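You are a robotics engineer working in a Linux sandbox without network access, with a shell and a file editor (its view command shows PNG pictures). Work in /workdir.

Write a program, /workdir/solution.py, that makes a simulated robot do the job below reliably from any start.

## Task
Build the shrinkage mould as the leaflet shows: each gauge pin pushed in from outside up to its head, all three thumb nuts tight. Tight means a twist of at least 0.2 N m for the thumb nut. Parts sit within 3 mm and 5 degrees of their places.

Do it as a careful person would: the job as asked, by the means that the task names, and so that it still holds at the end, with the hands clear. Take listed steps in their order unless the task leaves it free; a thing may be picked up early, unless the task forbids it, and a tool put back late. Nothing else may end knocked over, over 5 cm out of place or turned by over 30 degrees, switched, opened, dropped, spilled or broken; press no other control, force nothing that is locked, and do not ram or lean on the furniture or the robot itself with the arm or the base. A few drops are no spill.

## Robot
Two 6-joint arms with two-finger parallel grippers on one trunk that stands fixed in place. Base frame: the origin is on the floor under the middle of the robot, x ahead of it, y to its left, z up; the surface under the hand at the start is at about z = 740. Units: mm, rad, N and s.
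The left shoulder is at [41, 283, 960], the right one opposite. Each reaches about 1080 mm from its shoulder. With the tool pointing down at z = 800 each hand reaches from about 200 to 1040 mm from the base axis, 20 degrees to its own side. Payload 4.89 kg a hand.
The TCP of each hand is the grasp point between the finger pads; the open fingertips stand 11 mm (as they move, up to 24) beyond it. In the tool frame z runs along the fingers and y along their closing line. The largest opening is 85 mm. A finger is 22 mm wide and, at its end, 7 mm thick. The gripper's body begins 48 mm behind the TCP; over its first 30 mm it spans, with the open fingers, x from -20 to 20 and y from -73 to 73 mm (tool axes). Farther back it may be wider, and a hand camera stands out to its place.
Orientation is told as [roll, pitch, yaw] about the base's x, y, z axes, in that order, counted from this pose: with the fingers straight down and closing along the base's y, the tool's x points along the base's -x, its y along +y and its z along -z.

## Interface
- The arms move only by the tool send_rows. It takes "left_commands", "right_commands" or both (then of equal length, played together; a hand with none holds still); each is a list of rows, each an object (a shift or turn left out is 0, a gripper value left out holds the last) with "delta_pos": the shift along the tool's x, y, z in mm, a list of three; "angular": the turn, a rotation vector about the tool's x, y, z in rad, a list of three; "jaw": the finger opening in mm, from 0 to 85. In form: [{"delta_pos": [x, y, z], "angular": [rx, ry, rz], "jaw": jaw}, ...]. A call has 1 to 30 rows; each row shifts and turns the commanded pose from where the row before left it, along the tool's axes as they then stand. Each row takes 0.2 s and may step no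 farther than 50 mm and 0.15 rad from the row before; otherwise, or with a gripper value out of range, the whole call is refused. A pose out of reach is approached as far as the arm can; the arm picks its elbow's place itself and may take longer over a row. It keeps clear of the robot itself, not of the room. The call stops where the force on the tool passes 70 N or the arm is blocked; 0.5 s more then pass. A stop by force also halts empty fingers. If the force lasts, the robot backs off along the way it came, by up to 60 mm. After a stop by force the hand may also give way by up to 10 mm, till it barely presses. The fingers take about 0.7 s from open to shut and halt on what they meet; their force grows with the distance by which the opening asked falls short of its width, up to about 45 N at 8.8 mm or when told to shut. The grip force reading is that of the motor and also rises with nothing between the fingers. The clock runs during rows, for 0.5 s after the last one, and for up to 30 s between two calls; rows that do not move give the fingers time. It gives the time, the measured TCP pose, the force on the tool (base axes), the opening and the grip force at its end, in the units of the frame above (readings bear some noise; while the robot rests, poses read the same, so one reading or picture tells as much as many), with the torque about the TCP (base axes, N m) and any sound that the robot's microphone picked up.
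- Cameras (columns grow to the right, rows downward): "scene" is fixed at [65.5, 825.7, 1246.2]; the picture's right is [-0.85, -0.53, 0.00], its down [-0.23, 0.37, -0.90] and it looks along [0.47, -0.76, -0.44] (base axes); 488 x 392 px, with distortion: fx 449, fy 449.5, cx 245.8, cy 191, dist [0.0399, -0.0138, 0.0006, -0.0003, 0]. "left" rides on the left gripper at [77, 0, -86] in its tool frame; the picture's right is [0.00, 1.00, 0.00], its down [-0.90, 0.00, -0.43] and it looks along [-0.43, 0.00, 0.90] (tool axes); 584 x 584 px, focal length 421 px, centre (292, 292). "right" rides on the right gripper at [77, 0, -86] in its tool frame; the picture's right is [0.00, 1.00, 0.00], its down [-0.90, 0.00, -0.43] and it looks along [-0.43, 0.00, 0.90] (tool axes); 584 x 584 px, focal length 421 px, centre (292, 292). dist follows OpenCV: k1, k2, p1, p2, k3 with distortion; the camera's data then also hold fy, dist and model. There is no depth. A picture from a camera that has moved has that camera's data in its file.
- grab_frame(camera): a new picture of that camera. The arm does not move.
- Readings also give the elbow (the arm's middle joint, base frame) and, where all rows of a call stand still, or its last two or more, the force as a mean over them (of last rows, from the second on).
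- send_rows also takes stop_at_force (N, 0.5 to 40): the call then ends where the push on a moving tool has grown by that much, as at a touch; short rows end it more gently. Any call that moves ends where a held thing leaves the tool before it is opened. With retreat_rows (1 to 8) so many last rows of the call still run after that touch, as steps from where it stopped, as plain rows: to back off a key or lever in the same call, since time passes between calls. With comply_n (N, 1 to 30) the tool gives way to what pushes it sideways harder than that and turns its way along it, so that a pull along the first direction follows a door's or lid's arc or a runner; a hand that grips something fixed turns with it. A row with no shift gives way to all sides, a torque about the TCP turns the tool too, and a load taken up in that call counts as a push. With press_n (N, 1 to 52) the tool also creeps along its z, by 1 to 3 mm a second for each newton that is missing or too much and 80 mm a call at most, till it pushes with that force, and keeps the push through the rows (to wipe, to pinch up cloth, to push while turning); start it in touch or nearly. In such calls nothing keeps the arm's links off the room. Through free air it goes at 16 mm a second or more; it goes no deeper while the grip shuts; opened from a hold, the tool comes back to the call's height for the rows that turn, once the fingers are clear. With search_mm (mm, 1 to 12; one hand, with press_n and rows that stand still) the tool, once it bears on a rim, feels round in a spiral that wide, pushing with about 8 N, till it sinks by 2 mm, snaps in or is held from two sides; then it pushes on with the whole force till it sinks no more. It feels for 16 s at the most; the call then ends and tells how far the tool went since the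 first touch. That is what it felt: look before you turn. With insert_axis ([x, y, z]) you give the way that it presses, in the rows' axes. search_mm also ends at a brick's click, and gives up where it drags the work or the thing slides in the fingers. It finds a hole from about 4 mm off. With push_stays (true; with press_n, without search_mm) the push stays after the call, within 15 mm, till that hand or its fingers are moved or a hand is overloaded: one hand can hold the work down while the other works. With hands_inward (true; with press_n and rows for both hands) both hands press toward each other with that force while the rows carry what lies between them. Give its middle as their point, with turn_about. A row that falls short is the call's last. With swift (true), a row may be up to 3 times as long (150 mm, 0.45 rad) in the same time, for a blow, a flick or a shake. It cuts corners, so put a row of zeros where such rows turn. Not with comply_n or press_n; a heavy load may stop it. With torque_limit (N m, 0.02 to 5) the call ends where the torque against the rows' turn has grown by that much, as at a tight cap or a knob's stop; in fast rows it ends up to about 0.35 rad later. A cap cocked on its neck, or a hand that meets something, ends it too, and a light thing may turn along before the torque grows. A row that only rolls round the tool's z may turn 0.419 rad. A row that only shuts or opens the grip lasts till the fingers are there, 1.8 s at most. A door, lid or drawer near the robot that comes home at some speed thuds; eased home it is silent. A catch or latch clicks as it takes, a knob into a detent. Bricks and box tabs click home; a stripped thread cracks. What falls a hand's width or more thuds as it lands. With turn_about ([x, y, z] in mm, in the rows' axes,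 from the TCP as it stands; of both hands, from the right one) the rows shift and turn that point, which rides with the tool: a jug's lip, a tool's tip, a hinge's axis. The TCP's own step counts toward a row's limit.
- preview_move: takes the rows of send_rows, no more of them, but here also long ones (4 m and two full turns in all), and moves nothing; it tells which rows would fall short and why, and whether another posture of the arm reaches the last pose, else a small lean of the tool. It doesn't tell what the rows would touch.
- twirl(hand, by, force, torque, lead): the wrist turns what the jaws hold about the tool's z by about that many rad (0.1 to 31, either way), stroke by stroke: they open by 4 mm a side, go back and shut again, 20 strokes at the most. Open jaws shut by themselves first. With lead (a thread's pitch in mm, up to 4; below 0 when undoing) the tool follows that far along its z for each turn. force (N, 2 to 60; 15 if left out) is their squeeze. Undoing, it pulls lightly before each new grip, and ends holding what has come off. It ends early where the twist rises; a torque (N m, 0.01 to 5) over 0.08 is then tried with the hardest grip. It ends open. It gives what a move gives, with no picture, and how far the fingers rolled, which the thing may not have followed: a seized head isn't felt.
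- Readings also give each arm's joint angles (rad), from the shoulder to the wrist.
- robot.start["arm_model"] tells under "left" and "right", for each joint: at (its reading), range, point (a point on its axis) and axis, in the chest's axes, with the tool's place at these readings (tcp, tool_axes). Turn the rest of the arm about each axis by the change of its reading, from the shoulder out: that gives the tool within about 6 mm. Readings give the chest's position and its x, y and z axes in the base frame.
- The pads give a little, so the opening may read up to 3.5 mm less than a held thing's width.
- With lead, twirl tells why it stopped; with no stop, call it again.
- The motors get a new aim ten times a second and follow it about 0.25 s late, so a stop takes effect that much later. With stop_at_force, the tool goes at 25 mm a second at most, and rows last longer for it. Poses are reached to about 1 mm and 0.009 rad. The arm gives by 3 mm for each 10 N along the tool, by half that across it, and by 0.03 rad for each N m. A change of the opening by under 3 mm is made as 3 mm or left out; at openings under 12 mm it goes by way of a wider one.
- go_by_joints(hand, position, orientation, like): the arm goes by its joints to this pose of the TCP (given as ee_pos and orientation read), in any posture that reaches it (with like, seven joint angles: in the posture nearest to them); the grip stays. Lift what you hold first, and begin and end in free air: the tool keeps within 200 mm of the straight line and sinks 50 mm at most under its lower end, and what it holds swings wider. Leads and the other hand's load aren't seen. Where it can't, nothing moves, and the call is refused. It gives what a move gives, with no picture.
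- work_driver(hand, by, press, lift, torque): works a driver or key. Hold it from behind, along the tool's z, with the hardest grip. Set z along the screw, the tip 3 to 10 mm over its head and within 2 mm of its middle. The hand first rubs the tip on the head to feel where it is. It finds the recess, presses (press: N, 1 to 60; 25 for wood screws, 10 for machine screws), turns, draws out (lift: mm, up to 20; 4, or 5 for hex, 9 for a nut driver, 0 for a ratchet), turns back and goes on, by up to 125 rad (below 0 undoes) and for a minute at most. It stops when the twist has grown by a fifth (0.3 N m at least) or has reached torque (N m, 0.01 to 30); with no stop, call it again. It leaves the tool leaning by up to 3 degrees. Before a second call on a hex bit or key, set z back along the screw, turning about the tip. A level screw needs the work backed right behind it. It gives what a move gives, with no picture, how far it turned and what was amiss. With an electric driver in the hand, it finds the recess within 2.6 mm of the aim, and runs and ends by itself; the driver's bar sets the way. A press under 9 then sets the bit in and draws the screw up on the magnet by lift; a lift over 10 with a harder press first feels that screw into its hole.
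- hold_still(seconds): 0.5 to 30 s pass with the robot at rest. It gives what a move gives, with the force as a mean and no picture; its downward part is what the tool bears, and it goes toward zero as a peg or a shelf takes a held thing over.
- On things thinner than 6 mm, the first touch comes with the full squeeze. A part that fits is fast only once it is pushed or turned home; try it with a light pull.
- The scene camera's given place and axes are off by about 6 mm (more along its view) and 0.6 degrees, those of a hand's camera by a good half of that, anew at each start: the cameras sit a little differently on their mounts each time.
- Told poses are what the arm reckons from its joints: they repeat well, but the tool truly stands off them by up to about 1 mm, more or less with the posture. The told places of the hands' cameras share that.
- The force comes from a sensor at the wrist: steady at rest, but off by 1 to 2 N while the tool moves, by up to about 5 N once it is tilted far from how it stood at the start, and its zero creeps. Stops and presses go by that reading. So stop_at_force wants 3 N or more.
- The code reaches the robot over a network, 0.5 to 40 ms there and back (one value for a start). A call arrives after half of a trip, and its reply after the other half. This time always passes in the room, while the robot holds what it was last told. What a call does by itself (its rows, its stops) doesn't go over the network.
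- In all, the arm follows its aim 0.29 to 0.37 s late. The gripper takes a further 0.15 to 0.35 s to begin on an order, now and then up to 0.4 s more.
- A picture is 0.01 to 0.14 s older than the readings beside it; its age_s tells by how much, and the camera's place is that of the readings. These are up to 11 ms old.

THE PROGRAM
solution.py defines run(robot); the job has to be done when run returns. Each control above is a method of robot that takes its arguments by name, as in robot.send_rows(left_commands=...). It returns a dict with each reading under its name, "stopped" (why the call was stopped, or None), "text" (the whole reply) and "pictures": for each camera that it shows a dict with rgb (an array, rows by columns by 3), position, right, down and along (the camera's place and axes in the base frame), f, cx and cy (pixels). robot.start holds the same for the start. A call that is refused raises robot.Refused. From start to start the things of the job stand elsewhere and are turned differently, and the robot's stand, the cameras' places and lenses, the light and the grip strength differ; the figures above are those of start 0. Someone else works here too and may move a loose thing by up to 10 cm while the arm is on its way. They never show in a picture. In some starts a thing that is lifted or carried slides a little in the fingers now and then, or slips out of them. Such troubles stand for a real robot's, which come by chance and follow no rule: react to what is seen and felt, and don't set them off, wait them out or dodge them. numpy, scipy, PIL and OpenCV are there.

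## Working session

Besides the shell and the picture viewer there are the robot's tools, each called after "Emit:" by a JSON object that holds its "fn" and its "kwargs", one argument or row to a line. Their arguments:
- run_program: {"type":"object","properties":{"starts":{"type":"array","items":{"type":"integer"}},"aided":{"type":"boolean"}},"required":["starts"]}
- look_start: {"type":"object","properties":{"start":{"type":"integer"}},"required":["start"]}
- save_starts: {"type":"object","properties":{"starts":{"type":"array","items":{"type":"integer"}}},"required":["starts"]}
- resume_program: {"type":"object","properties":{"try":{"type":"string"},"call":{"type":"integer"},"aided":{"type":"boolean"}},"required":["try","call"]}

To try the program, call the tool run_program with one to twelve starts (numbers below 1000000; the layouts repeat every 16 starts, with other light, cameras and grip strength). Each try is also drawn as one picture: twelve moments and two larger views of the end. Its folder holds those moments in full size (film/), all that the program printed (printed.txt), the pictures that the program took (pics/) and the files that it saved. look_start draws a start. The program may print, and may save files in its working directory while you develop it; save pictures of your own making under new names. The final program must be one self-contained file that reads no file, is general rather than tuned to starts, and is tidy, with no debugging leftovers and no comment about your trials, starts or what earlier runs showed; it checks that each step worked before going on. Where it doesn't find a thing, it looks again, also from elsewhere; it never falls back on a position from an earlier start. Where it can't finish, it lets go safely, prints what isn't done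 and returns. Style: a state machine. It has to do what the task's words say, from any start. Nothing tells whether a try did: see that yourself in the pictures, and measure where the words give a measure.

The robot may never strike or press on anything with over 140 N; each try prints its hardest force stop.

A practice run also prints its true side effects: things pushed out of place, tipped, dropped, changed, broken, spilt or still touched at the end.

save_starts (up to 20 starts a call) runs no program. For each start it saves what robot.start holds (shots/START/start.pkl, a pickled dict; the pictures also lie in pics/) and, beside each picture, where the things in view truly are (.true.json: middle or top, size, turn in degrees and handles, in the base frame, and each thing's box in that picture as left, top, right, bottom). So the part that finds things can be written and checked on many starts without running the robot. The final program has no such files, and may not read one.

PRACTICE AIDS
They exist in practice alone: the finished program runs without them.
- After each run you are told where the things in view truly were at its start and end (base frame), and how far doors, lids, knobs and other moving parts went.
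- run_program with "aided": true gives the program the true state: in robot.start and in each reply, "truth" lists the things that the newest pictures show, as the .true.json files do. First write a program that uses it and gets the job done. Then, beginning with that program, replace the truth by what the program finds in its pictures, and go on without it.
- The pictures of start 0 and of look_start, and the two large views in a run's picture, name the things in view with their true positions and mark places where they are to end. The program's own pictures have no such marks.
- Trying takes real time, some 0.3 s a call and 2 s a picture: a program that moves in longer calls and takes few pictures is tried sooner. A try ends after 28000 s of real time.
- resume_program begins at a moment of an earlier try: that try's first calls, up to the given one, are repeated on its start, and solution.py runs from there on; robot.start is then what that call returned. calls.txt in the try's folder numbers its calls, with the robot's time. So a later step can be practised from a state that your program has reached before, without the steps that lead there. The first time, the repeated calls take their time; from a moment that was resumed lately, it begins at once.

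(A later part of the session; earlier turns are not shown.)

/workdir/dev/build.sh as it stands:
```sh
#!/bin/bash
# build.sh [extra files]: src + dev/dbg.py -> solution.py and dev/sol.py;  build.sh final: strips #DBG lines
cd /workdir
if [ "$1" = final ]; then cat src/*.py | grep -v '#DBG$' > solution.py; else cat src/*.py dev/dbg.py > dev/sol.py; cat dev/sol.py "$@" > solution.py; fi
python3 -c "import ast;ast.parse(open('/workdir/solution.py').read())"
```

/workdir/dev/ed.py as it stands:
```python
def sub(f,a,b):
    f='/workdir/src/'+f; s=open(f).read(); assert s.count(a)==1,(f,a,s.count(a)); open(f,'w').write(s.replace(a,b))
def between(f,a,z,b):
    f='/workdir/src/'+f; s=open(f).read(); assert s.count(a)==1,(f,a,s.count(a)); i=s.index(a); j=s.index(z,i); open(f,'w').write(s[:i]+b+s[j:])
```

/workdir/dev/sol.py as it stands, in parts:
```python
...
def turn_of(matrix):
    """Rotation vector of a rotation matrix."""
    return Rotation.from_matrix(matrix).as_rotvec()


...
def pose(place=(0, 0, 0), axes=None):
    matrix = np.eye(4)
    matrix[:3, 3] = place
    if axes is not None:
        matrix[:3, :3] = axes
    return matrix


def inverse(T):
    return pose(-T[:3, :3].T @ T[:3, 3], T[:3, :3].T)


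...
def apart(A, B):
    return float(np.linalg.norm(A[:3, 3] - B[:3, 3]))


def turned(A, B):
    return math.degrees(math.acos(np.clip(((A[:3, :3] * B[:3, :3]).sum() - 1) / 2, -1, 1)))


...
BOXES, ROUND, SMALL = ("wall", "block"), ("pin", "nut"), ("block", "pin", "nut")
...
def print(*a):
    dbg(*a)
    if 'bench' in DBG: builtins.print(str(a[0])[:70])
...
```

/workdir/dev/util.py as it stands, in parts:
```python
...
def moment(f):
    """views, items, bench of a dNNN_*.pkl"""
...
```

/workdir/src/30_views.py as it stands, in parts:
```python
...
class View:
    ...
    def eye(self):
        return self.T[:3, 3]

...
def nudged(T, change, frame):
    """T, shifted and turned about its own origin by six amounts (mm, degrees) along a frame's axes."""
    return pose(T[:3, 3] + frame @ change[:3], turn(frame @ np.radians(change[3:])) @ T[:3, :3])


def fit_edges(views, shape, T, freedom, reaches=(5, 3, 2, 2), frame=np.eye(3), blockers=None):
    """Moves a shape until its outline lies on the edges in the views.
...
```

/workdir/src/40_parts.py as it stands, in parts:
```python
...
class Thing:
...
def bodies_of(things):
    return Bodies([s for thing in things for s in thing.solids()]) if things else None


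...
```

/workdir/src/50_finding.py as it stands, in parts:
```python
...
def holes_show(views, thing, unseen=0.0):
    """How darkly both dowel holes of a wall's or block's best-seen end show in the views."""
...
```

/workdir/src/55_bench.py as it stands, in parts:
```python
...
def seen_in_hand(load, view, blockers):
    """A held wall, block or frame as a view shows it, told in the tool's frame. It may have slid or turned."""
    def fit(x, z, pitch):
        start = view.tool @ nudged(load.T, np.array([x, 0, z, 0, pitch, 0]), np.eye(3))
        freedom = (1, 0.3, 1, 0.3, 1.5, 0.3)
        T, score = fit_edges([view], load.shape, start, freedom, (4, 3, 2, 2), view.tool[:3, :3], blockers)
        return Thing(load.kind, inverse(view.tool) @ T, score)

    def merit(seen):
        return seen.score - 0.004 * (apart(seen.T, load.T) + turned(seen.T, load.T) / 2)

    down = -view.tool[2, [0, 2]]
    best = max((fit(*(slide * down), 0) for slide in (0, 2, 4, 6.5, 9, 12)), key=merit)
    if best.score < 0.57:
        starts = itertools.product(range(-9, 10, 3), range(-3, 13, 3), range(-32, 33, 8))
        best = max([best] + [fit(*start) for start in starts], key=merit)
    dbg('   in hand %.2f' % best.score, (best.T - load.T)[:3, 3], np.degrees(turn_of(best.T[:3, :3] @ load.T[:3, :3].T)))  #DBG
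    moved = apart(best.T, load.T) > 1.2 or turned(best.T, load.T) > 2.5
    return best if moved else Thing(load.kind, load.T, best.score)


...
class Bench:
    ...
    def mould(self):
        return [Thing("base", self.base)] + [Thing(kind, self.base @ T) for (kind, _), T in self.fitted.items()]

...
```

View /workdir/view/a.png

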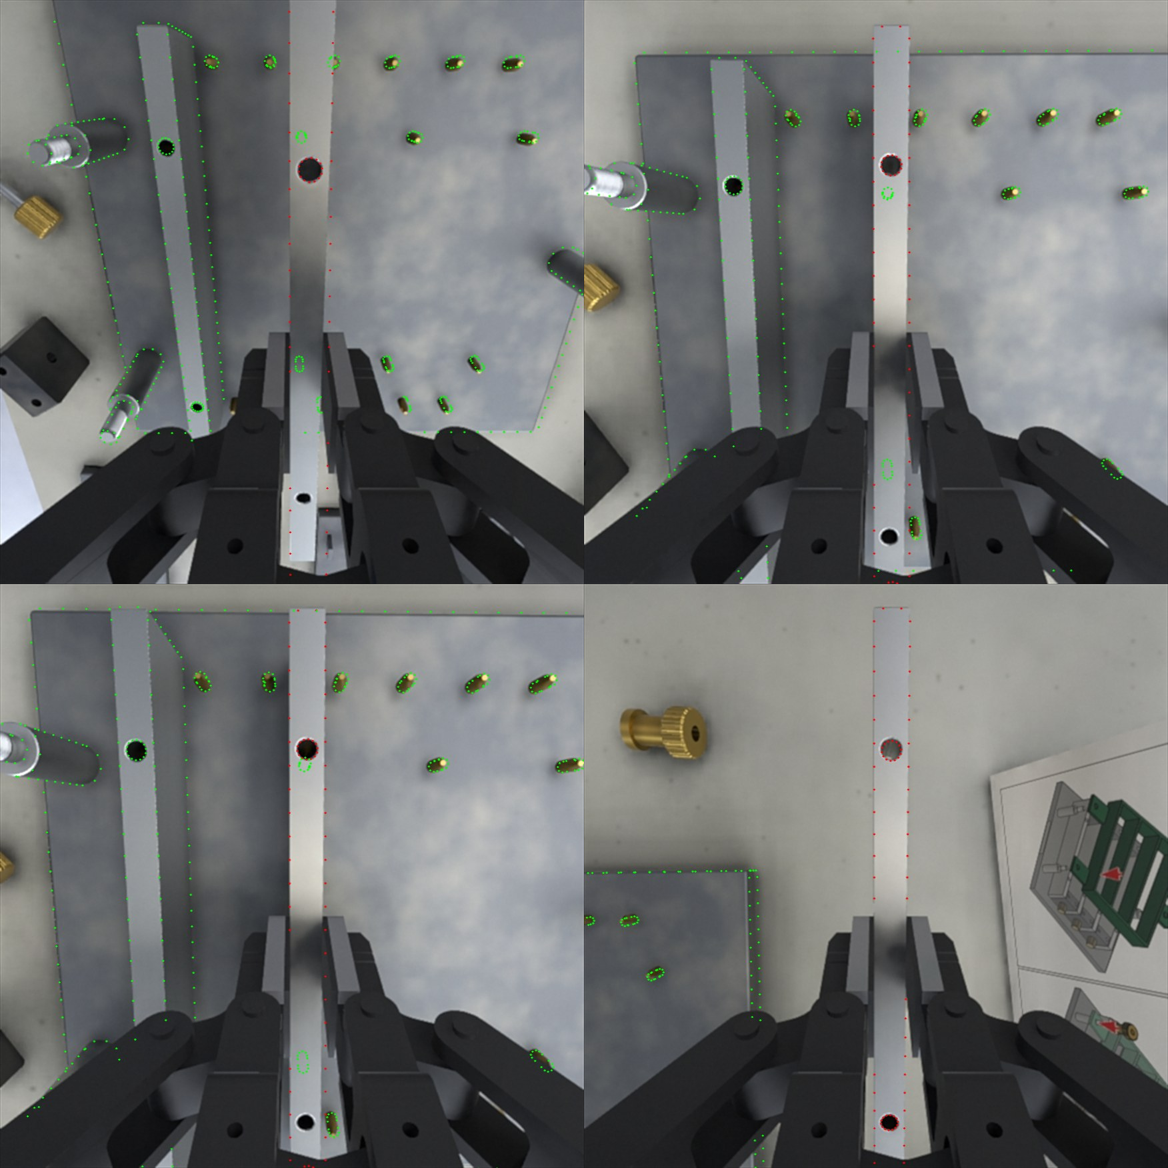

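```bash
cd /workdir/dev && cat util.py | head -40; cat > t40.py <<'E'
from util import *
from builtins import print
import time
for f in sys.argv[1:]:
    views, items, bench = moment(f)
    view=views[0]; held=items[0]
    T0=inverse(view.tool)@held.T
    print(f, held.kind, 'fit in tool', T0[:3,3].round(1), 'pitch', round(math.degrees(math.atan2(T0[2,0],abs(T0[0,0])))*np.sign(T0[0,0]),1))
    R=np.rint(T0[:3,:3]*0.8); 
    R=np.column_stack([np.eye(3)[:,np.abs(T0[:3,i]).argmax()]*np.sign(T0[np.abs(T0[:3,i]).argmax(),i]) for i in range(3)])
    load=Thing(held.kind,pose((0,0,17.5),R))
    blockers=bodies_of(bench.mould())
    out=[];t=time.time()
    for x,z,p in itertools.product(range(-12,13,4),range(-4,21,4),range(-56,57,8)):
        start=view.tool@nudged(load.T,np.array([x,0,z,0,p,0]),np.eye(3))
        T,s=fit_edges([view],load.shape,start,(1,.3,1,.3,1.5,.3),(4,3,2,2),view.tool[:3,:3],blockers)
        T=inverse(view.tool)@T
        out.append((s,(T-load.T)[:3,3].round(1),np.degrees(turn_of(T[:3,:3]@load.T[:3,:3].T))[1].round(1), round(holes_show([view],Thing('wall',view.tool@T)),2)))
    out.sort(key=lambda o:-o[0]); print(' %.1fs'%(time.time()-t))
    seen=[]
    for o in out:
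        if all(abs(o[2]-q[2])>3 or np.linalg.norm(o[1]-q[1])>4 for q in seen):
            seen.append(o); print('   %.2f'%o[0],o[1:])
        if len(seen)>5: break
E
python3 t40.py ../runs/016_start72/d00{5,6,7,8}_carry.pkl ../runs/015_start67/d00{7,8}_carry.pkl; sed -n 145,170p ../src/50_finding.py; cat ../src/40_parts.py | sed -n 1,50p
```

```text
import sys,glob,json,time; sys.path.insert(0,'/workdir/dev')
from sol import *
np.set_printoptions(precision=2,suppress=True,linewidth=200)
def picture(f):
    c=json.load(open(f[:-4]+'.json')); c['rgb']=cv2.imread(f)[:,:,::-1].copy(); return c
def draw(view,items,im=None,sc=1):
    if im is None: im=cv2.resize(view.rgb[:,:,::-1],None,fx=sc,fy=sc,interpolation=cv2.INTER_CUBIC)
    for shape,T,*c in items:
        p,t,i,l=shape.outline(carry(inverse(T),view.eye))
        for u in (view.project(carry(T,p))+.5)*sc-.5:
            if abs(u).max()<1e4: cv2.circle(im,(int(u[0]*16),int(u[1]*16)),12,c[0] if c else (0,0,255),-1,cv2.LINE_AA,4)
    return im
def crop(view,items,T,r,size=400):
    uv=view.project(T[:3,3]); rad=r*view.f/np.linalg.norm(T[:3,3]-view.eye); sc=size/(2*rad)
    M=np.array([[sc,0,size/2-uv[0]*sc],[0,sc,size/2-uv[1]*sc]])
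    im=cv2.warpAffine(view.rgb[:,:,::-1].copy(),M,(size,size),flags=cv2.INTER_CUBIC)
    for shape,TT,*c in items:
        p,t,i,l=shape.outline(carry(inverse(TT),view.eye))
        for u in view.project(carry(TT,p))*sc+M[:,2]:
            if abs(u).max()<1e4: cv2.circle(im,(int(u[0]*16),int(u[1]*16)),14,c[0] if c else (0,0,255),-1,cv2.LINE_AA,4)
    return im
def tile(ims,cols,out):
    ims=list(ims)
    while len(ims)%cols: ims.append(np.zeros_like(ims[0]))
    cv2.imwrite(out,np.vstack([np.hstack(ims[i:i+cols]) for i in range(0,len(ims),cols)]))
def ortho(view,T,xs,ys,s,grid=10):
    u,v=np.meshgrid(np.arange(xs[0],xs[1],1/s),np.arange(ys[1],ys[0],-1/s))
    o=sample(view.rgb[:,:,::-1].astype('f'),view.project(carry(T,np.stack([u,v,0*u],-1)))).astype('uint8')
    g=o.copy()
    for k in range(-(-xs[0]//grid)*grid,xs[1],grid): cv2.line(g,(int((k-xs[0])*s),0),(int((k-xs[0])*s),9999),(0,0,255) if k%(5*grid)==0 else (0,200,200),1)
    for k in range(-(-ys[0]//grid)*grid,ys[1],grid): cv2.line(g,(0,int((ys[1]-k)*s)),(9999,int((ys[1]-k)*s)),(0,0,255) if k%(5*grid)==0 else (0,200,200),1)
    return cv2.addWeighted(o,.6,g,.4,0)
def measure(views,make,params,T,free,iters=(6,4,3,2,2,1.5)):
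    """fits shape parameters and pose"""
    params=np.array(params,float); free=np.array(free,float)
    for reach in iters:
        sh=make(params); obs=[]
        for v in views:
            f=seek_edges(v,sh,T,reach,None)
            if f is not None: obs.append((v,)+f)
../runs/016_start72/d005_carry.pkl wall fit in tool [-2.7 -0.2 15. ] pitch 16.9
 12.0s
   0.84 (array([ 0.1, -0.3, 20.7]), np.float64(0.5), 0.0)
   0.63 (array([-3. , -0.1,  0.2]), np.float64(-16.7), 0.0)
   0.55 (array([-3.4, -0.2, -4. ]), np.float64(-23.7), 0.0)
   0.53 (array([11.6, -0.2,  3.6]), np.float64(47.8), 0.0)
   0.53 (array([-4.2, -0.2,  0. ]), np.float64(-23.6), 0.0)
   0.52 (array([ 4.8, -0.5, 17.2]), np.float64(0.1), 0.0)
../runs/016_start72/d006_carry.pkl wall fit in tool [-3.9 -0.3 23.8] pitch 24.4
 12.2s
   0.89 (array([-4.9, -0.2, 20. ]), np.float64(-16.2), 0.0)
   0.71 (array([-3.7, -0.2,  4.3]), np.float64(-25.1), 0.0)
   0.71 (array([-4.2, -0.2,  8.6]), np.float64(-23.3), 0.0)
   0.64 (array([-3. , -0.2,  0.1]), np.float64(-31.5), 0.0)
   0.60 (array([-11.5,  -0.3,  -4.3]), np.float64(32.2), 0.0)
   0.60 (array([-4.9, -0.2, 15.4]), np.float64(-21.3), 0.0)
../runs/016_start72/d007_carry.pkl wall fit in tool [-3.9 -0.3 23.8] pitch 24.4
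 11.5s
   0.89 (array([-4.9, -0.2, 19.5]), np.float64(-16.5), 0.0)
   0.69 (array([-3.6, -0.2,  4.4]), np.float64(-24.6), 0.0)
   0.68 (array([-4.1, -0.2,  8.4]), np.float64(-22.9), 0.0)
   0.66 (array([-2.9, -0.2,  0.1]), np.float64(-31.3), 0.0)
   0.63 (array([-0.5, -0.3, 16.5]), np.float64(-16.4), 0.0)
   0.63 (array([-3.3, -0.3, 20.3]), np.float64(-21.7), 0.0)
../runs/016_start72/d008_carry.pkl wall fit in tool [-5.5 -0.1 37.5] pitch 16.7
 12.8s
   0.74 (array([12., -0., 20.]), np.float64(56.0), 0.0)
   0.71 (array([ 7.8, -0. , -3.7]), np.float64(56.2), 0.0)
   0.67 (array([-4.8, -0.2, 19.8]), np.float64(-17.1), 0.0)
   0.63 (array([11.6, -0.1,  4.8]), np.float64(48.2), 0.0)
   0.62 (array([ 8.2, -0.1,  7.3]), np.float64(47.6), 0.0)
   0.61 (array([12.5, -0. , 11.2]), np.float64(48.1), 0.0)
../runs/015_start67/d007_carry.pkl wall fit in tool [-3.1  0.1 20.4] pitch 15.5
 12.5s
   0.79 (array([ 0.3,  0.1, 20.7]), np.float64(-0.2), 0.0)
   0.60 (array([ 3.7,  0.1, 20.7]), np.float64(-4.1), 0.0)
   0.60 (array([ 4.3,  0.1, 16.8]), np.float64(0.8), 0.0)
   0.56 (array([-3.9,  0.1, 20. ]), np.float64(-1.5), np.float64(-1.55))
   0.55 (array([ 0.3,  0. , 16.3]), np.float64(-0.7), 0.0)
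   0.54 (array([-0.7, -0.2, 15.6]), np.float64(6.9), 0.0)
../runs/015_start67/d008_carry.pkl wall fit in tool [-2.  -0.1 32.6] pitch 9.3
 12.6s
   0.78 (array([-4.2,  0.1, 20.6]), np.float64(-15.8), np.float64(0.51))
   0.71 (array([-2.5, -0.1, 16.1]), np.float64(-10.2), np.float64(0.5))
   0.66 (array([ 0.5, -0. , 17.1]), np.float64(-15.0), 0.0)
   0.60 (array([-4.2, -0.1, 15.8]), np.float64(-16.6), 0.0)
   0.58 (array([ 0.1, -0.3, 12.5]), np.float64(-7.6), np.float64(0.46))
   0.55 (array([-4. ,  0.3,  8. ]), np.float64(-23.7), 0.0)
    ways = [base, base @ pose(axes=about(UP, 180))]
    return max(ways, key=lambda T: fit_edges(views, studs, T, (0.3, 0.3, 0.3, 0, 0, 0.1), (2,))[1])


def hole_depth(light, reach):
    """How much darker each cell is than the darkest of eight round it."""
    angles = np.arange(8) * np.pi / 4
    ring = [cv2.warpAffine(light, np.float32([[1, 0, reach * math.cos(a)], [0, 1, reach * math.sin(a)]]),
                           light.shape[::-1], borderMode=cv2.BORDER_REPLICATE) for a in angles]
    return np.min(ring, axis=0) - light


def holes_show(views, thing, unseen=0.0):
    """How darkly both dowel holes of a wall's or block's best-seen end show in the views."""
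    angles = np.arange(8) * np.pi / 4
    ring = np.vstack([np.zeros(3), 4.0 * np.stack([np.cos(angles), np.sin(angles), 0 * angles], 1)])
    depths = np.full((2, 2), np.nan)
    for index, (middle, normal, _) in enumerate(thing.shape.holes[:4]):
        points = carry(thing.T, middle + ring)
        light = [sample(v.light, v.project(points)) for v in views
                 if v.sees(points).all() and unit(v.eye - points[0]) @ thing.T[:3, :3] @ normal > 0.25]
        if light:
            depths.flat[index] = np.median([values[1:].min() - values[0] for values in light])
    return max((depth for depth in depths.min(0) if not np.isnan(depth)), default=unseen)




# --------------------------------------------------------------------------- the things of the job

BENCH = 740.0
PLATE, DOWEL_TOP, DOWEL_MIDDLE, WALL_TOP, STUD_TOP, FRAME_TOP, LUG = 16.0, 26.0, 20.7, 56.0, 76.0, 84.0, 6.0
WALL_ROWS, CELL_ROWS = (-75, -25, 25, 75), (-50, 0, 50)
STUDS = ((0, 110), (-60, -110), (60, -110))
DOWELS = np.array([(x, y, DOWEL_MIDDLE) for x in (-60, 60) for y in WALL_ROWS]
                  + [(x, y + e, DOWEL_MIDDLE) for x in (-89, 89) for y in CELL_ROWS for e in (-12, 12)])
LEAFLET_LEAN = pose((0, 0, 4), about(Y_AXIS, 29.5))


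def bores(places, radius, both_ends=True):
    """The mouths of holes that run along the last nonzero coordinate of their places."""
    mouths = []
    for place in np.array(places, float):
        normal = np.eye(3)[np.flatnonzero(place)[-1]]
        mouths.append((place, normal, radius))
        if both_ends:
            mouths.append((place - 2 * normal * (place @ normal), -normal, radius))
    return mouths


def stud_solids(x, y):
    return [post(x, y, (PLATE, WALL_TOP), 7.5), post(x, y, (WALL_TOP, STUD_TOP), 3.8)]


SHAPES = {
    "wall": Shape([box((-98, 98), (-5, 5), (-20, 20))], bores([(-60, 0, 20), (60, 0, 20)], 2.8), 5.0),
    "block": Shape([box((-19.5, 19.5), (-9, 9), (-20, 20), bevel=2.0)],
                   bores([(-12, 0, 20), (12, 0, 20)], 2.3) + bores([(0, 9, 0)], 3.1)),
    "pin": Shape([rod((-7.5, 7.5), 7.6, look="brass"), rod((7.5, 36.5), 2.8), rod((36.5, 40.5), 2.8, 1.1)], step=2.0),
    "nut": Shape([rod((-5, 5), 13.1, look="brass"), rod((5, 25), 7.5, look="brass"),
                  rod((25, 30), 10.3, look="brass")], [(-5 * X_AXIS, -X_AXIS, 4.2), (30 * X_AXIS, X_AXIS, 4.2)], 2.5),
    "frame": Shape([box((-81, 81), (y - 2.4, y + 2.4), (0, 28)) for y in WALL_ROWS]
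                   + [box((s * 81, s * 86), (-77.5, 77.5), (0, 28)) for s in (-1, 1)]
                   + [box((x - 15, x + 15), (np.sign(y) * 77.5, np.sign(y) * 123), (0, LUG)) for x, y in STUDS],
                   bores([(x, y, LUG) for x, y in STUDS], 4.6, False), 7.0),
    "base": Shape([box((-115, 115), (-125, 125), (0, PLATE))] + [s for x, y in STUDS for s in stud_solids(x, y)]
                  + [post(x, y, (PLATE, DOWEL_TOP - 1), 2, look="brass") for x, y, _ in DOWELS], step=4.0),
    "tray": Shape([box((-124, 124), (-28, 28), (0, 8))]
                  + [box((x - 3.5, x + 3.5), (-7.5, 7.5), (8, 19), look=None) for x in (-102, -22, 58)], step=7.0),
    "rack": Shape([box((-100, 100), (-85, 85), (0, 8))]
                  + [box((x - 6, x + 6), (y + 5.8 * s, y + 8.8 * s), (8, 20), look=None)
                     for x in (-75, 75) for y in (-69, -23, 23, 69) for s in (-1, 1)], step=7.0),
    "leaflet": Shape([box((0, 2), (-210, 210), (0, 300)).placed(LEAFLET_LEAN),
                      box((-0.5, 0), (-197.5, -106.5), (15, 114)).placed(LEAFLET_LEAN),
                      box((2, 70), (-210, 210), (0, 300), look=None).placed(LEAFLET_LEAN),
                      box((70, 190), (-210, 210), (0, 200), look=None)], step=7.0),
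```

```bash
cd /workdir && python3 - <<'E'
import sys; sys.path.insert(0,'dev')
from ed import *
sub('55_bench.py','''for slide in (0, 2, 4, 6.5, 9, 12)), key=merit)
    if best.score < 0.57:
        starts = itertools.product(range(-9, 10, 3), range(-3, 13, 3), range(-32, 33, 8))''','''for slide in np.arange(0, 27, 2.4)), key=merit)
    if best.score < 0.57 or turned(best.T, load.T) > 4:
        starts = itertools.product(range(-9, 10, 3), range(-6, 25, 3), range(-16, 17, 8))''')
E
dev/build.sh; cd dev; cat > t41.py <<'E'
from util import *
from builtins import print
import sol
sol.dbg=lambda *a,**k:None
n=0
for f in sorted(glob.glob('../runs/01[456]_*/d*_carry.pkl')):
    views, items, bench = moment(f)
    view=views[0]; held=items[0]
    if held.kind in ROUND: continue
    load=Thing(held.kind,inverse(view.tool)@held.T)
    s=seen_in_hand(load,view,bodies_of(bench.mould())); n+=1
    if apart(s.T,load.T)>0: print(f[8:],held.kind,'%.2f'%s.score,load.T[:3,3],(s.T-load.T)[:3,3],'%.1f'%turned(s.T,load.T),flush=True)
print(n)
E
timeout 550 python3 t41.py
```

```text
015_start62/d014_carry.pkl wall 0.72 [-0.58  0.19 21.07] [-0.14  0.04  1.65] 0.0
015_start67/d007_carry.pkl wall 0.80 [-3.12  0.13 20.4 ] [ 2.75 -0.02 18.29] 15.3
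015_start67/d008_carry.pkl wall 0.73 [-2.02 -0.1  32.63] [-0.6   0.02  1.86] 1.1
016_start68/d026_carry.pkl block 0.66 [-1.23 -0.13 17.79] [ 0.48  0.08 -1.2 ] 0.0
375
```

```bash
cd /workdir/dev && python3 - <<'E'
from util import *
from builtins import print
import sol
sol.dbg=lambda *a,**k:None
for f in ['../runs/016_start72/d005_carry.pkl','../runs/015_start67/d007_carry.pkl']:
    views, items, bench = moment(f); view=views[0]; T0=inverse(view.tool)@items[0].T
    R=np.column_stack([np.eye(3)[:,np.abs(T0[:3,i]).argmax()]*np.sign(T0[np.abs(T0[:3,i]).argmax(),i]) for i in range(3)])
    load=Thing('wall',pose((0,0,17.5),R)); t=time.time()
    s=seen_in_hand(load,view,bodies_of(bench.mould())); print(s.score,(s.T-load.T)[:3,3],turned(s.T,load.T),time.time()-t)
E
cd /workdir; rm -rf src_bak6; cp -r src src_bak6; dev/build.sh final; wc solution.py; awk 'length>120' solution.py; grep -n -i "dbg\|debug\|trial\|start [0-9]\|open(\|pickle\|TODO" solution.py; python3 -m pyflakes solution.py 2>&1 | head; sed -n 1,330p solution.py
```

```text
0.8304990273424678 [ 0.18 -0.27 20.42] 0.5855224531867332 0.5515918731689453
0.7991054009736518 [-0.48  0.1  21.41] 0.16136579509624555 0.4710731506347656
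  2498  15847 126873 solution.py
365:    def open(self):
1737:            return Planner(bench, frame).into_the_open(hands, frame, np.inf)
1912:    def into_the_open(self, hands, thing, bound):
python3.13: No module named pyflakes
"""Builds the shrinkage mould: walls, end blocks, gauge pins, top frame, thumb nuts."""

import collections
import functools
import itertools
import math

import cv2
import numpy as np
from scipy.optimize import least_squares
from scipy.spatial import ConvexHull, cKDTree
from scipy.spatial.transform import Rotation

LOOKS = ("any", "brass", "hole", "dark")


# --------------------------------------------------------------------------- geometry

X_AXIS, Y_AXIS, UP = np.eye(3)
TOOL_DOWN = np.diag([-1.0, 1.0, -1.0])
Z_TO_X = np.array([[0.0, 0.0, 1.0], [0.0, 1.0, 0.0], [-1.0, 0.0, 0.0]])


def turn(vector):
    """Rotation matrix of a rotation vector."""
    return cv2.Rodrigues(np.asarray(vector, float))[0]


def turn_of(matrix):
    """Rotation vector of a rotation matrix."""
    return Rotation.from_matrix(matrix).as_rotvec()


def about(axis, degrees):
    return turn(np.asarray(axis, float) * math.radians(degrees))


def unit(vector):
    return vector / (np.linalg.norm(vector, axis=-1, keepdims=True) + 1e-12)


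def pose(place=(0, 0, 0), axes=None):
    matrix = np.eye(4)
    matrix[:3, 3] = place
    if axes is not None:
        matrix[:3, :3] = axes
    return matrix


def inverse(T):
    return pose(-T[:3, :3].T @ T[:3, 3], T[:3, :3].T)


def carry(T, points):
    """Points of T's frame, told in the frame that T is told in."""
    return np.asarray(points, float) @ T[:3, :3].T + T[:3, 3]


def shifted(T, by):
    return pose(T[:3, 3] + by, T[:3, :3])


def heading(T):
    return math.degrees(math.atan2(T[1, 0], T[0, 0]))


def apart(A, B):
    return float(np.linalg.norm(A[:3, 3] - B[:3, 3]))


def turned(A, B):
    return math.degrees(math.acos(np.clip(((A[:3, :3] * B[:3, :3]).sum() - 1) / 2, -1, 1)))


def angle_between(a, b):
    return math.degrees(math.acos(np.clip(unit(a) @ unit(b), -1, 1)))


def swing(a, b):
    """The least rotation that takes direction a to direction b."""
    return about(unit(np.cross(a, b)), angle_between(a, b))


class Solid:
    """A box, maybe bevelled along its y, or with two radii a round body about its z. `look` names its edges' look."""

    def __init__(self, T, half, radii=None, look="any", bevel=0.0):
        self.T, self.half, self.radii, self.look, self.bevel = T, np.asarray(half, float), radii, look, bevel

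    def placed(self, T):
        return Solid(T @ self.T, self.half, self.radii, self.look, self.bevel)


def box(xs, ys, zs, look="any", bevel=0.0):
    ends = np.array([xs, ys, zs], float)
    return Solid(pose(ends.mean(1)), np.abs(ends[:, 1] - ends[:, 0]) / 2, None, look, bevel)


def post(x, y, zs, r0, r1=None, look="any"):
    radii = (r0, r0 if r1 is None else r1)
    mean = sum(radii) / 2
    return Solid(pose((x, y, sum(zs) / 2)), (mean, mean, (zs[1] - zs[0]) / 2), radii, look)


def rod(xs, r0, r1=None, look="any"):
    return post(0, 0, xs, r0, r1, look).placed(pose(axes=Z_TO_X))


class Bodies:
    """Many solids, packed for distance and sight tests."""

    def __init__(self, solids):
        self.axes = np.array([s.T[:3, :3] for s in solids]).reshape(-1, 3, 3)
        self.middle = np.array([s.T[:3, 3] for s in solids]).reshape(-1, 3)
        self.half = np.array([s.half for s in solids]).reshape(-1, 1, 3)
        self.round = np.array([s.radii is not None for s in solids], bool)
        extent = (np.abs(self.axes) * self.half).sum(2)
        self.low, self.high = self.middle - extent, self.middle + extent

    def local(self, points, which=slice(None)):
        return (points[None] - self.middle[which, None]) @ self.axes[which]

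    def distances(self, points, which=slice(None)):
        """Signed distance of each point (columns) from each solid (rows)."""
        q, half, rounds = np.abs(self.local(points, which)), self.half[which], self.round[which]
        q[rounds, :, 0] = np.hypot(q[rounds, :, 0], q[rounds, :, 1])
        q[rounds, :, 1] = -1e3
        x, y, z = np.moveaxis(q - half, 2, 0)
        outside = np.sqrt(sum(np.maximum(part, 0) ** 2 for part in (x, y, z)))
        return outside + np.minimum(np.maximum(np.maximum(x, y), z), 0)

    def clearance(self, points, limit):
        """Least distance of the points from the solids, capped at the limit."""
        for _ in range(2):
            columns = np.ascontiguousarray(points.T)
            near = ((self.low - limit < columns.max(1)) & (self.high + limit > columns.min(1))).all(1)
            points = points[columns[2] < self.high[near, 2].max(initial=-np.inf) + limit]
            if not len(points):
                return limit
        return min(limit, float(self.distances(points, near).min()))

    def hide(self, eye, points, grow=0.0, until=1.0):
        """Which of the sight lines from the eye to the points pass through a solid."""
        if len(points) > 2000:
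            return np.concatenate([self.hide(eye, part, grow, until) for part in np.array_split(points, 4)])
        origin = self.local(eye[None])
        way = self.local(points) - origin
        way[np.abs(way) < 1e-9] = 1e-9
        half = np.maximum(self.half + grow, 0.01)
        a, b = (-half - origin) / way, (half - origin) / way
        enter, leave = np.minimum(a, b), np.maximum(a, b)
        o, w = origin[self.round, :, :2], way[self.round, :, :2]
        ww, ow = (w * w).sum(2), (o * w).sum(2)
        spread = ow ** 2 - ww * ((o * o).sum(2) - half[self.round, :, 0] ** 2)
        root = np.sign(spread) * np.sqrt(np.abs(spread))
        enter[self.round, :, 0], leave[self.round, :, 0] = (-ow - root) / ww, (-ow + root) / ww
        return (np.maximum(enter.max(2), 0) < np.minimum(leave.min(2), until)).any(0)


def skin(solid, step):
    """Points spread over a solid's surface."""
    ticks = [np.linspace(-h, h, max(2, int(math.ceil(2 * h / step)) + 1)) for h in solid.half]
    grid = np.stack(np.meshgrid(*ticks), -1).reshape(-1, 3)
    grid = grid[(np.abs(np.abs(grid) - solid.half) < 1e-6).any(1)]
    if solid.radii:
        grid[:, :2] = unit(grid[:, :2]) * np.abs(grid[:, :2]).max(1, keepdims=True)
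    return carry(solid.T, grid)


class Shape:
    """Solids and holes (middle, outward normal, radius) in a thing's own frame."""

    def __init__(self, solids, holes=(), step=3.0):
        self.solids, self.holes, self.step = solids, holes, step
        self.bodies = Bodies([Solid(s.T, s.half - (s.bevel / 2, 0, s.bevel / 2), s.radii) for s in solids])

    def skin(self):
        return np.vstack([skin(s, 5.0) for s in self.solids])

    def outline(self, eye):
        """The edges that show from the eye: points, tangents, points just inside, and looks."""
        pieces = []
        for solid in self.solids:
            if solid.look:
                edges = self.round_edges if solid.radii else self.box_edges
                for p, t, inner in edges(solid, carry(inverse(solid.T), eye)):
                    pieces.append((carry(solid.T, p), t @ solid.T[:3, :3].T, carry(solid.T, inner),
                                   np.full(len(p), LOOKS.index(solid.look))))
        for middle, normal, radius in self.holes:
            if unit(eye - middle) @ normal > 0.3:
                a = unit(np.cross(normal, (0.3, 0.5, 0.8)))
                angles = np.linspace(0, 2 * np.pi, 14, endpoint=False)[:, None]
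                spokes = a * np.cos(angles) + np.cross(normal, a) * np.sin(angles)
                pieces.append((middle + radius * spokes, np.cross(normal, spokes), middle + 0 * spokes,
                               np.full(len(spokes), LOOKS.index("hole"))))
        p, t, inner, look = (np.concatenate(column) for column in zip(*pieces))
        shown = ~self.bodies.hide(eye, p, -0.25)
        brass = look == LOOKS.index("brass")
        if brass.any():
            sight = unit(p - eye)
            out = unit(np.cross(t, sight))
            out *= np.sign((out * (p - inner)).sum(1, keepdims=True))
            golden = Bodies([s for s in self.solids if s.look == "brass"])
            shown &= ~(brass & golden.hide(eye, p + 0.6 * out, until=9.0))
        return p[shown], t[shown], inner[shown], look[shown]

    def box_edges(self, solid, eye):
        half, bevel = solid.half, solid.bevel
        for k in range(3):
            along, i, j = np.eye(3)[k], (k + 1) % 3, (k + 2) % 3
            count = int(np.clip(2 * half[k] / self.step, 2, 30))
            spine = ((np.arange(count)[:, None] + 0.5) / count * 2 - 1) * (half[k] - bevel) * along
            for a, b in itertools.product((np.eye(3)[i], -np.eye(3)[i]), (np.eye(3)[j], -np.eye(3)[j])):
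                corner = (a + b) * half
                bevelled = [(corner - bevel * a, b, a + b), (corner - bevel * b, a, a + b)]
                for place, one, other in bevelled if bevel and k == 1 else [(corner, a, b)]:
                    if max((eye - place) @ one, (eye - place) @ other) > 0:
                        yield spine + place, np.tile(along, (count, 1)), spine

    def round_edges(self, solid, eye):
        (r0, r1), h = solid.radii, solid.half[2]
        bearing, reach = math.atan2(eye[1], eye[0]), math.hypot(eye[0], eye[1]) + 1e-9
        graze = math.acos(np.clip((r0 + (r1 - r0) * (eye[2] + h) / (2 * h)) / reach, -1, 1))
        count = int(np.clip(2 * h / self.step, 2, 30))
        share = ((np.arange(count) + 0.5) / count)[:, None]
        if 0 < graze < np.pi:
            for angle in (bearing - graze, bearing + graze):
                spoke = np.array([math.cos(angle), math.sin(angle), 0])
                a, b = r0 * spoke - h * UP, r1 * spoke + h * UP
                p = a + share * (b - a)
                yield p, np.tile(unit(b - a), (count, 1)), p * UP
        for radius, z in ((r0, -h), (r1, h)):
            angles = np.linspace(0, 2 * np.pi, max(8, int(2 * np.pi * radius / self.step)), endpoint=False)
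            spokes = np.stack([np.cos(angles), np.sin(angles), 0 * angles], 1)
            yield radius * spokes + z * UP, np.cross(UP, spokes), 0 * spokes


# --------------------------------------------------------------------------- the gripper

CAMERA_IN_TOOL = pose((77, 0, -86), np.array([[0, 1, 0], [-0.9026, 0, -0.4305], [-0.4305, 0, 0.9026]]).T)


def fingertip(jaw):
    """How far the fingertips stand beyond the TCP at this opening."""
    return math.sqrt(57.5 ** 2 - (jaw / 2 - 5.7) ** 2) - 33.0


def link(a, b, thick, wide):
    """A bar between two points (y, z) of the tool's middle plane."""
    a, b = np.array([0, *a], float), np.array([0, *b], float)
    along = unit(b - a)
    axes = np.column_stack([X_AXIS, np.cross(along, X_AXIS), along])
    return Solid(pose((a + b) / 2, axes), (wide / 2, thick / 2, (np.linalg.norm(b - a) + thick) / 2))


@functools.lru_cache(maxsize=None)
def finger_solids(jaw):
    tip, y = fingertip(jaw), jaw / 2
    elbow = 68.0 - 9.0 * (1 - jaw / 85) ** 2, -88.0 + 30.0 * (1 - jaw / 85)
    solids = []
    for s in (-1, 1):
        solids += [box((-11, 11), (s * y, s * (y + 7)), (tip - 37.5, tip)),
                   box((-8, 8), (s * (y + 7), s * (y + 13)), (tip - 40, tip - 6)),
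                   link((s * (y + 7.5), tip - 44), (s * 13.2, -77), 12, 36),
                   link((s * (y + 10), tip - 45), (s * (y + 25), tip - 51), 10, 14),
                   link((s * (y + 25), tip - 51), (s * elbow[0], elbow[1]), 11, 14)]
    return solids


HAND_SOLIDS = [box((-16, 16), (-40, 40), (-100, -56)), post(0, 0, (-190, -94), 39),
               box((-57, -30), (-21, 21), (-122, -77)), box((38, 103), (-22, 22), (-124, -77)),
               post(0, 0, (-300, -190), 48)]


@functools.lru_cache(maxsize=None)
def gripper_skin(jaw):
    fingers = finger_solids(jaw)
    return np.vstack([skin(s, 3.7 if i % 5 < 2 else 9.0) for i, s in enumerate(fingers)]
                     + [skin(s, 14.0) for s in HAND_SOLIDS])


# --------------------------------------------------------------------------- pictures

def sample(image, uv):
    """The image's values at an array of sub-pixel places."""
    flat = uv.reshape(-1, 2).astype(np.float32)
    grid = np.zeros((-(-len(flat) // 1024) * 1024, 2), np.float32)
    grid[:len(flat)] = flat
    values = cv2.remap(image, grid.reshape(-1, 1024, 2), None, cv2.INTER_LINEAR, borderMode=cv2.BORDER_REPLICATE)
    return values.reshape(len(grid), -1)[:len(flat)].reshape(uv.shape[:-1] + image.shape[2:])


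class Camera:
    """What has been learnt about a hand's camera: its mount, the offset of its told places, its colour cast."""

    def __init__(self):
        self.mount, self.offset, self.gains = np.eye(4), np.zeros(3), np.ones(3, np.float32)

    def balance(self, pictures):
        """Takes the commonest bright colour, the bench's, for grey."""
        pixels = np.vstack([p[:340:4, ::4].reshape(-1, 3) for p in pictures]).astype(np.float32)
        level = pixels.mean(1)
        pixels = pixels[(level > np.percentile(level, 40)) & (pixels.max(1) < 250)]
        warmth = pixels[:, 0] / (pixels[:, 2] + 1)
        bench = np.median(pixels[warmth > np.median(warmth)], axis=0)
        self.gains = bench.mean() / bench


class View:
    """One picture of a hand's camera, with the pose it was taken from."""

    def __init__(self, picture, camera, jaw):
        self.rgb, self.camera, self.jaw = picture["rgb"], camera, round(jaw)
        self.f, self.centre = picture["f"], np.array([picture["cx"], picture["cy"]]) - 0.5
        axes = np.column_stack([picture["right"], picture["down"], picture["along"]])
        self.told = pose(picture["position"] + camera.offset, Rotation.from_matrix(axes).as_matrix())
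        self.tool = self.told @ inverse(CAMERA_IN_TOOL)
        self.fingers = Bodies([s.placed(self.tool) for s in finger_solids(self.jaw) + HAND_SOLIDS[:1]])

    @property
    def T(self):
        return self.told @ self.camera.mount

    @property
    def eye(self):
        return self.T[:3, 3]

    def project(self, points):
        T = self.T
```

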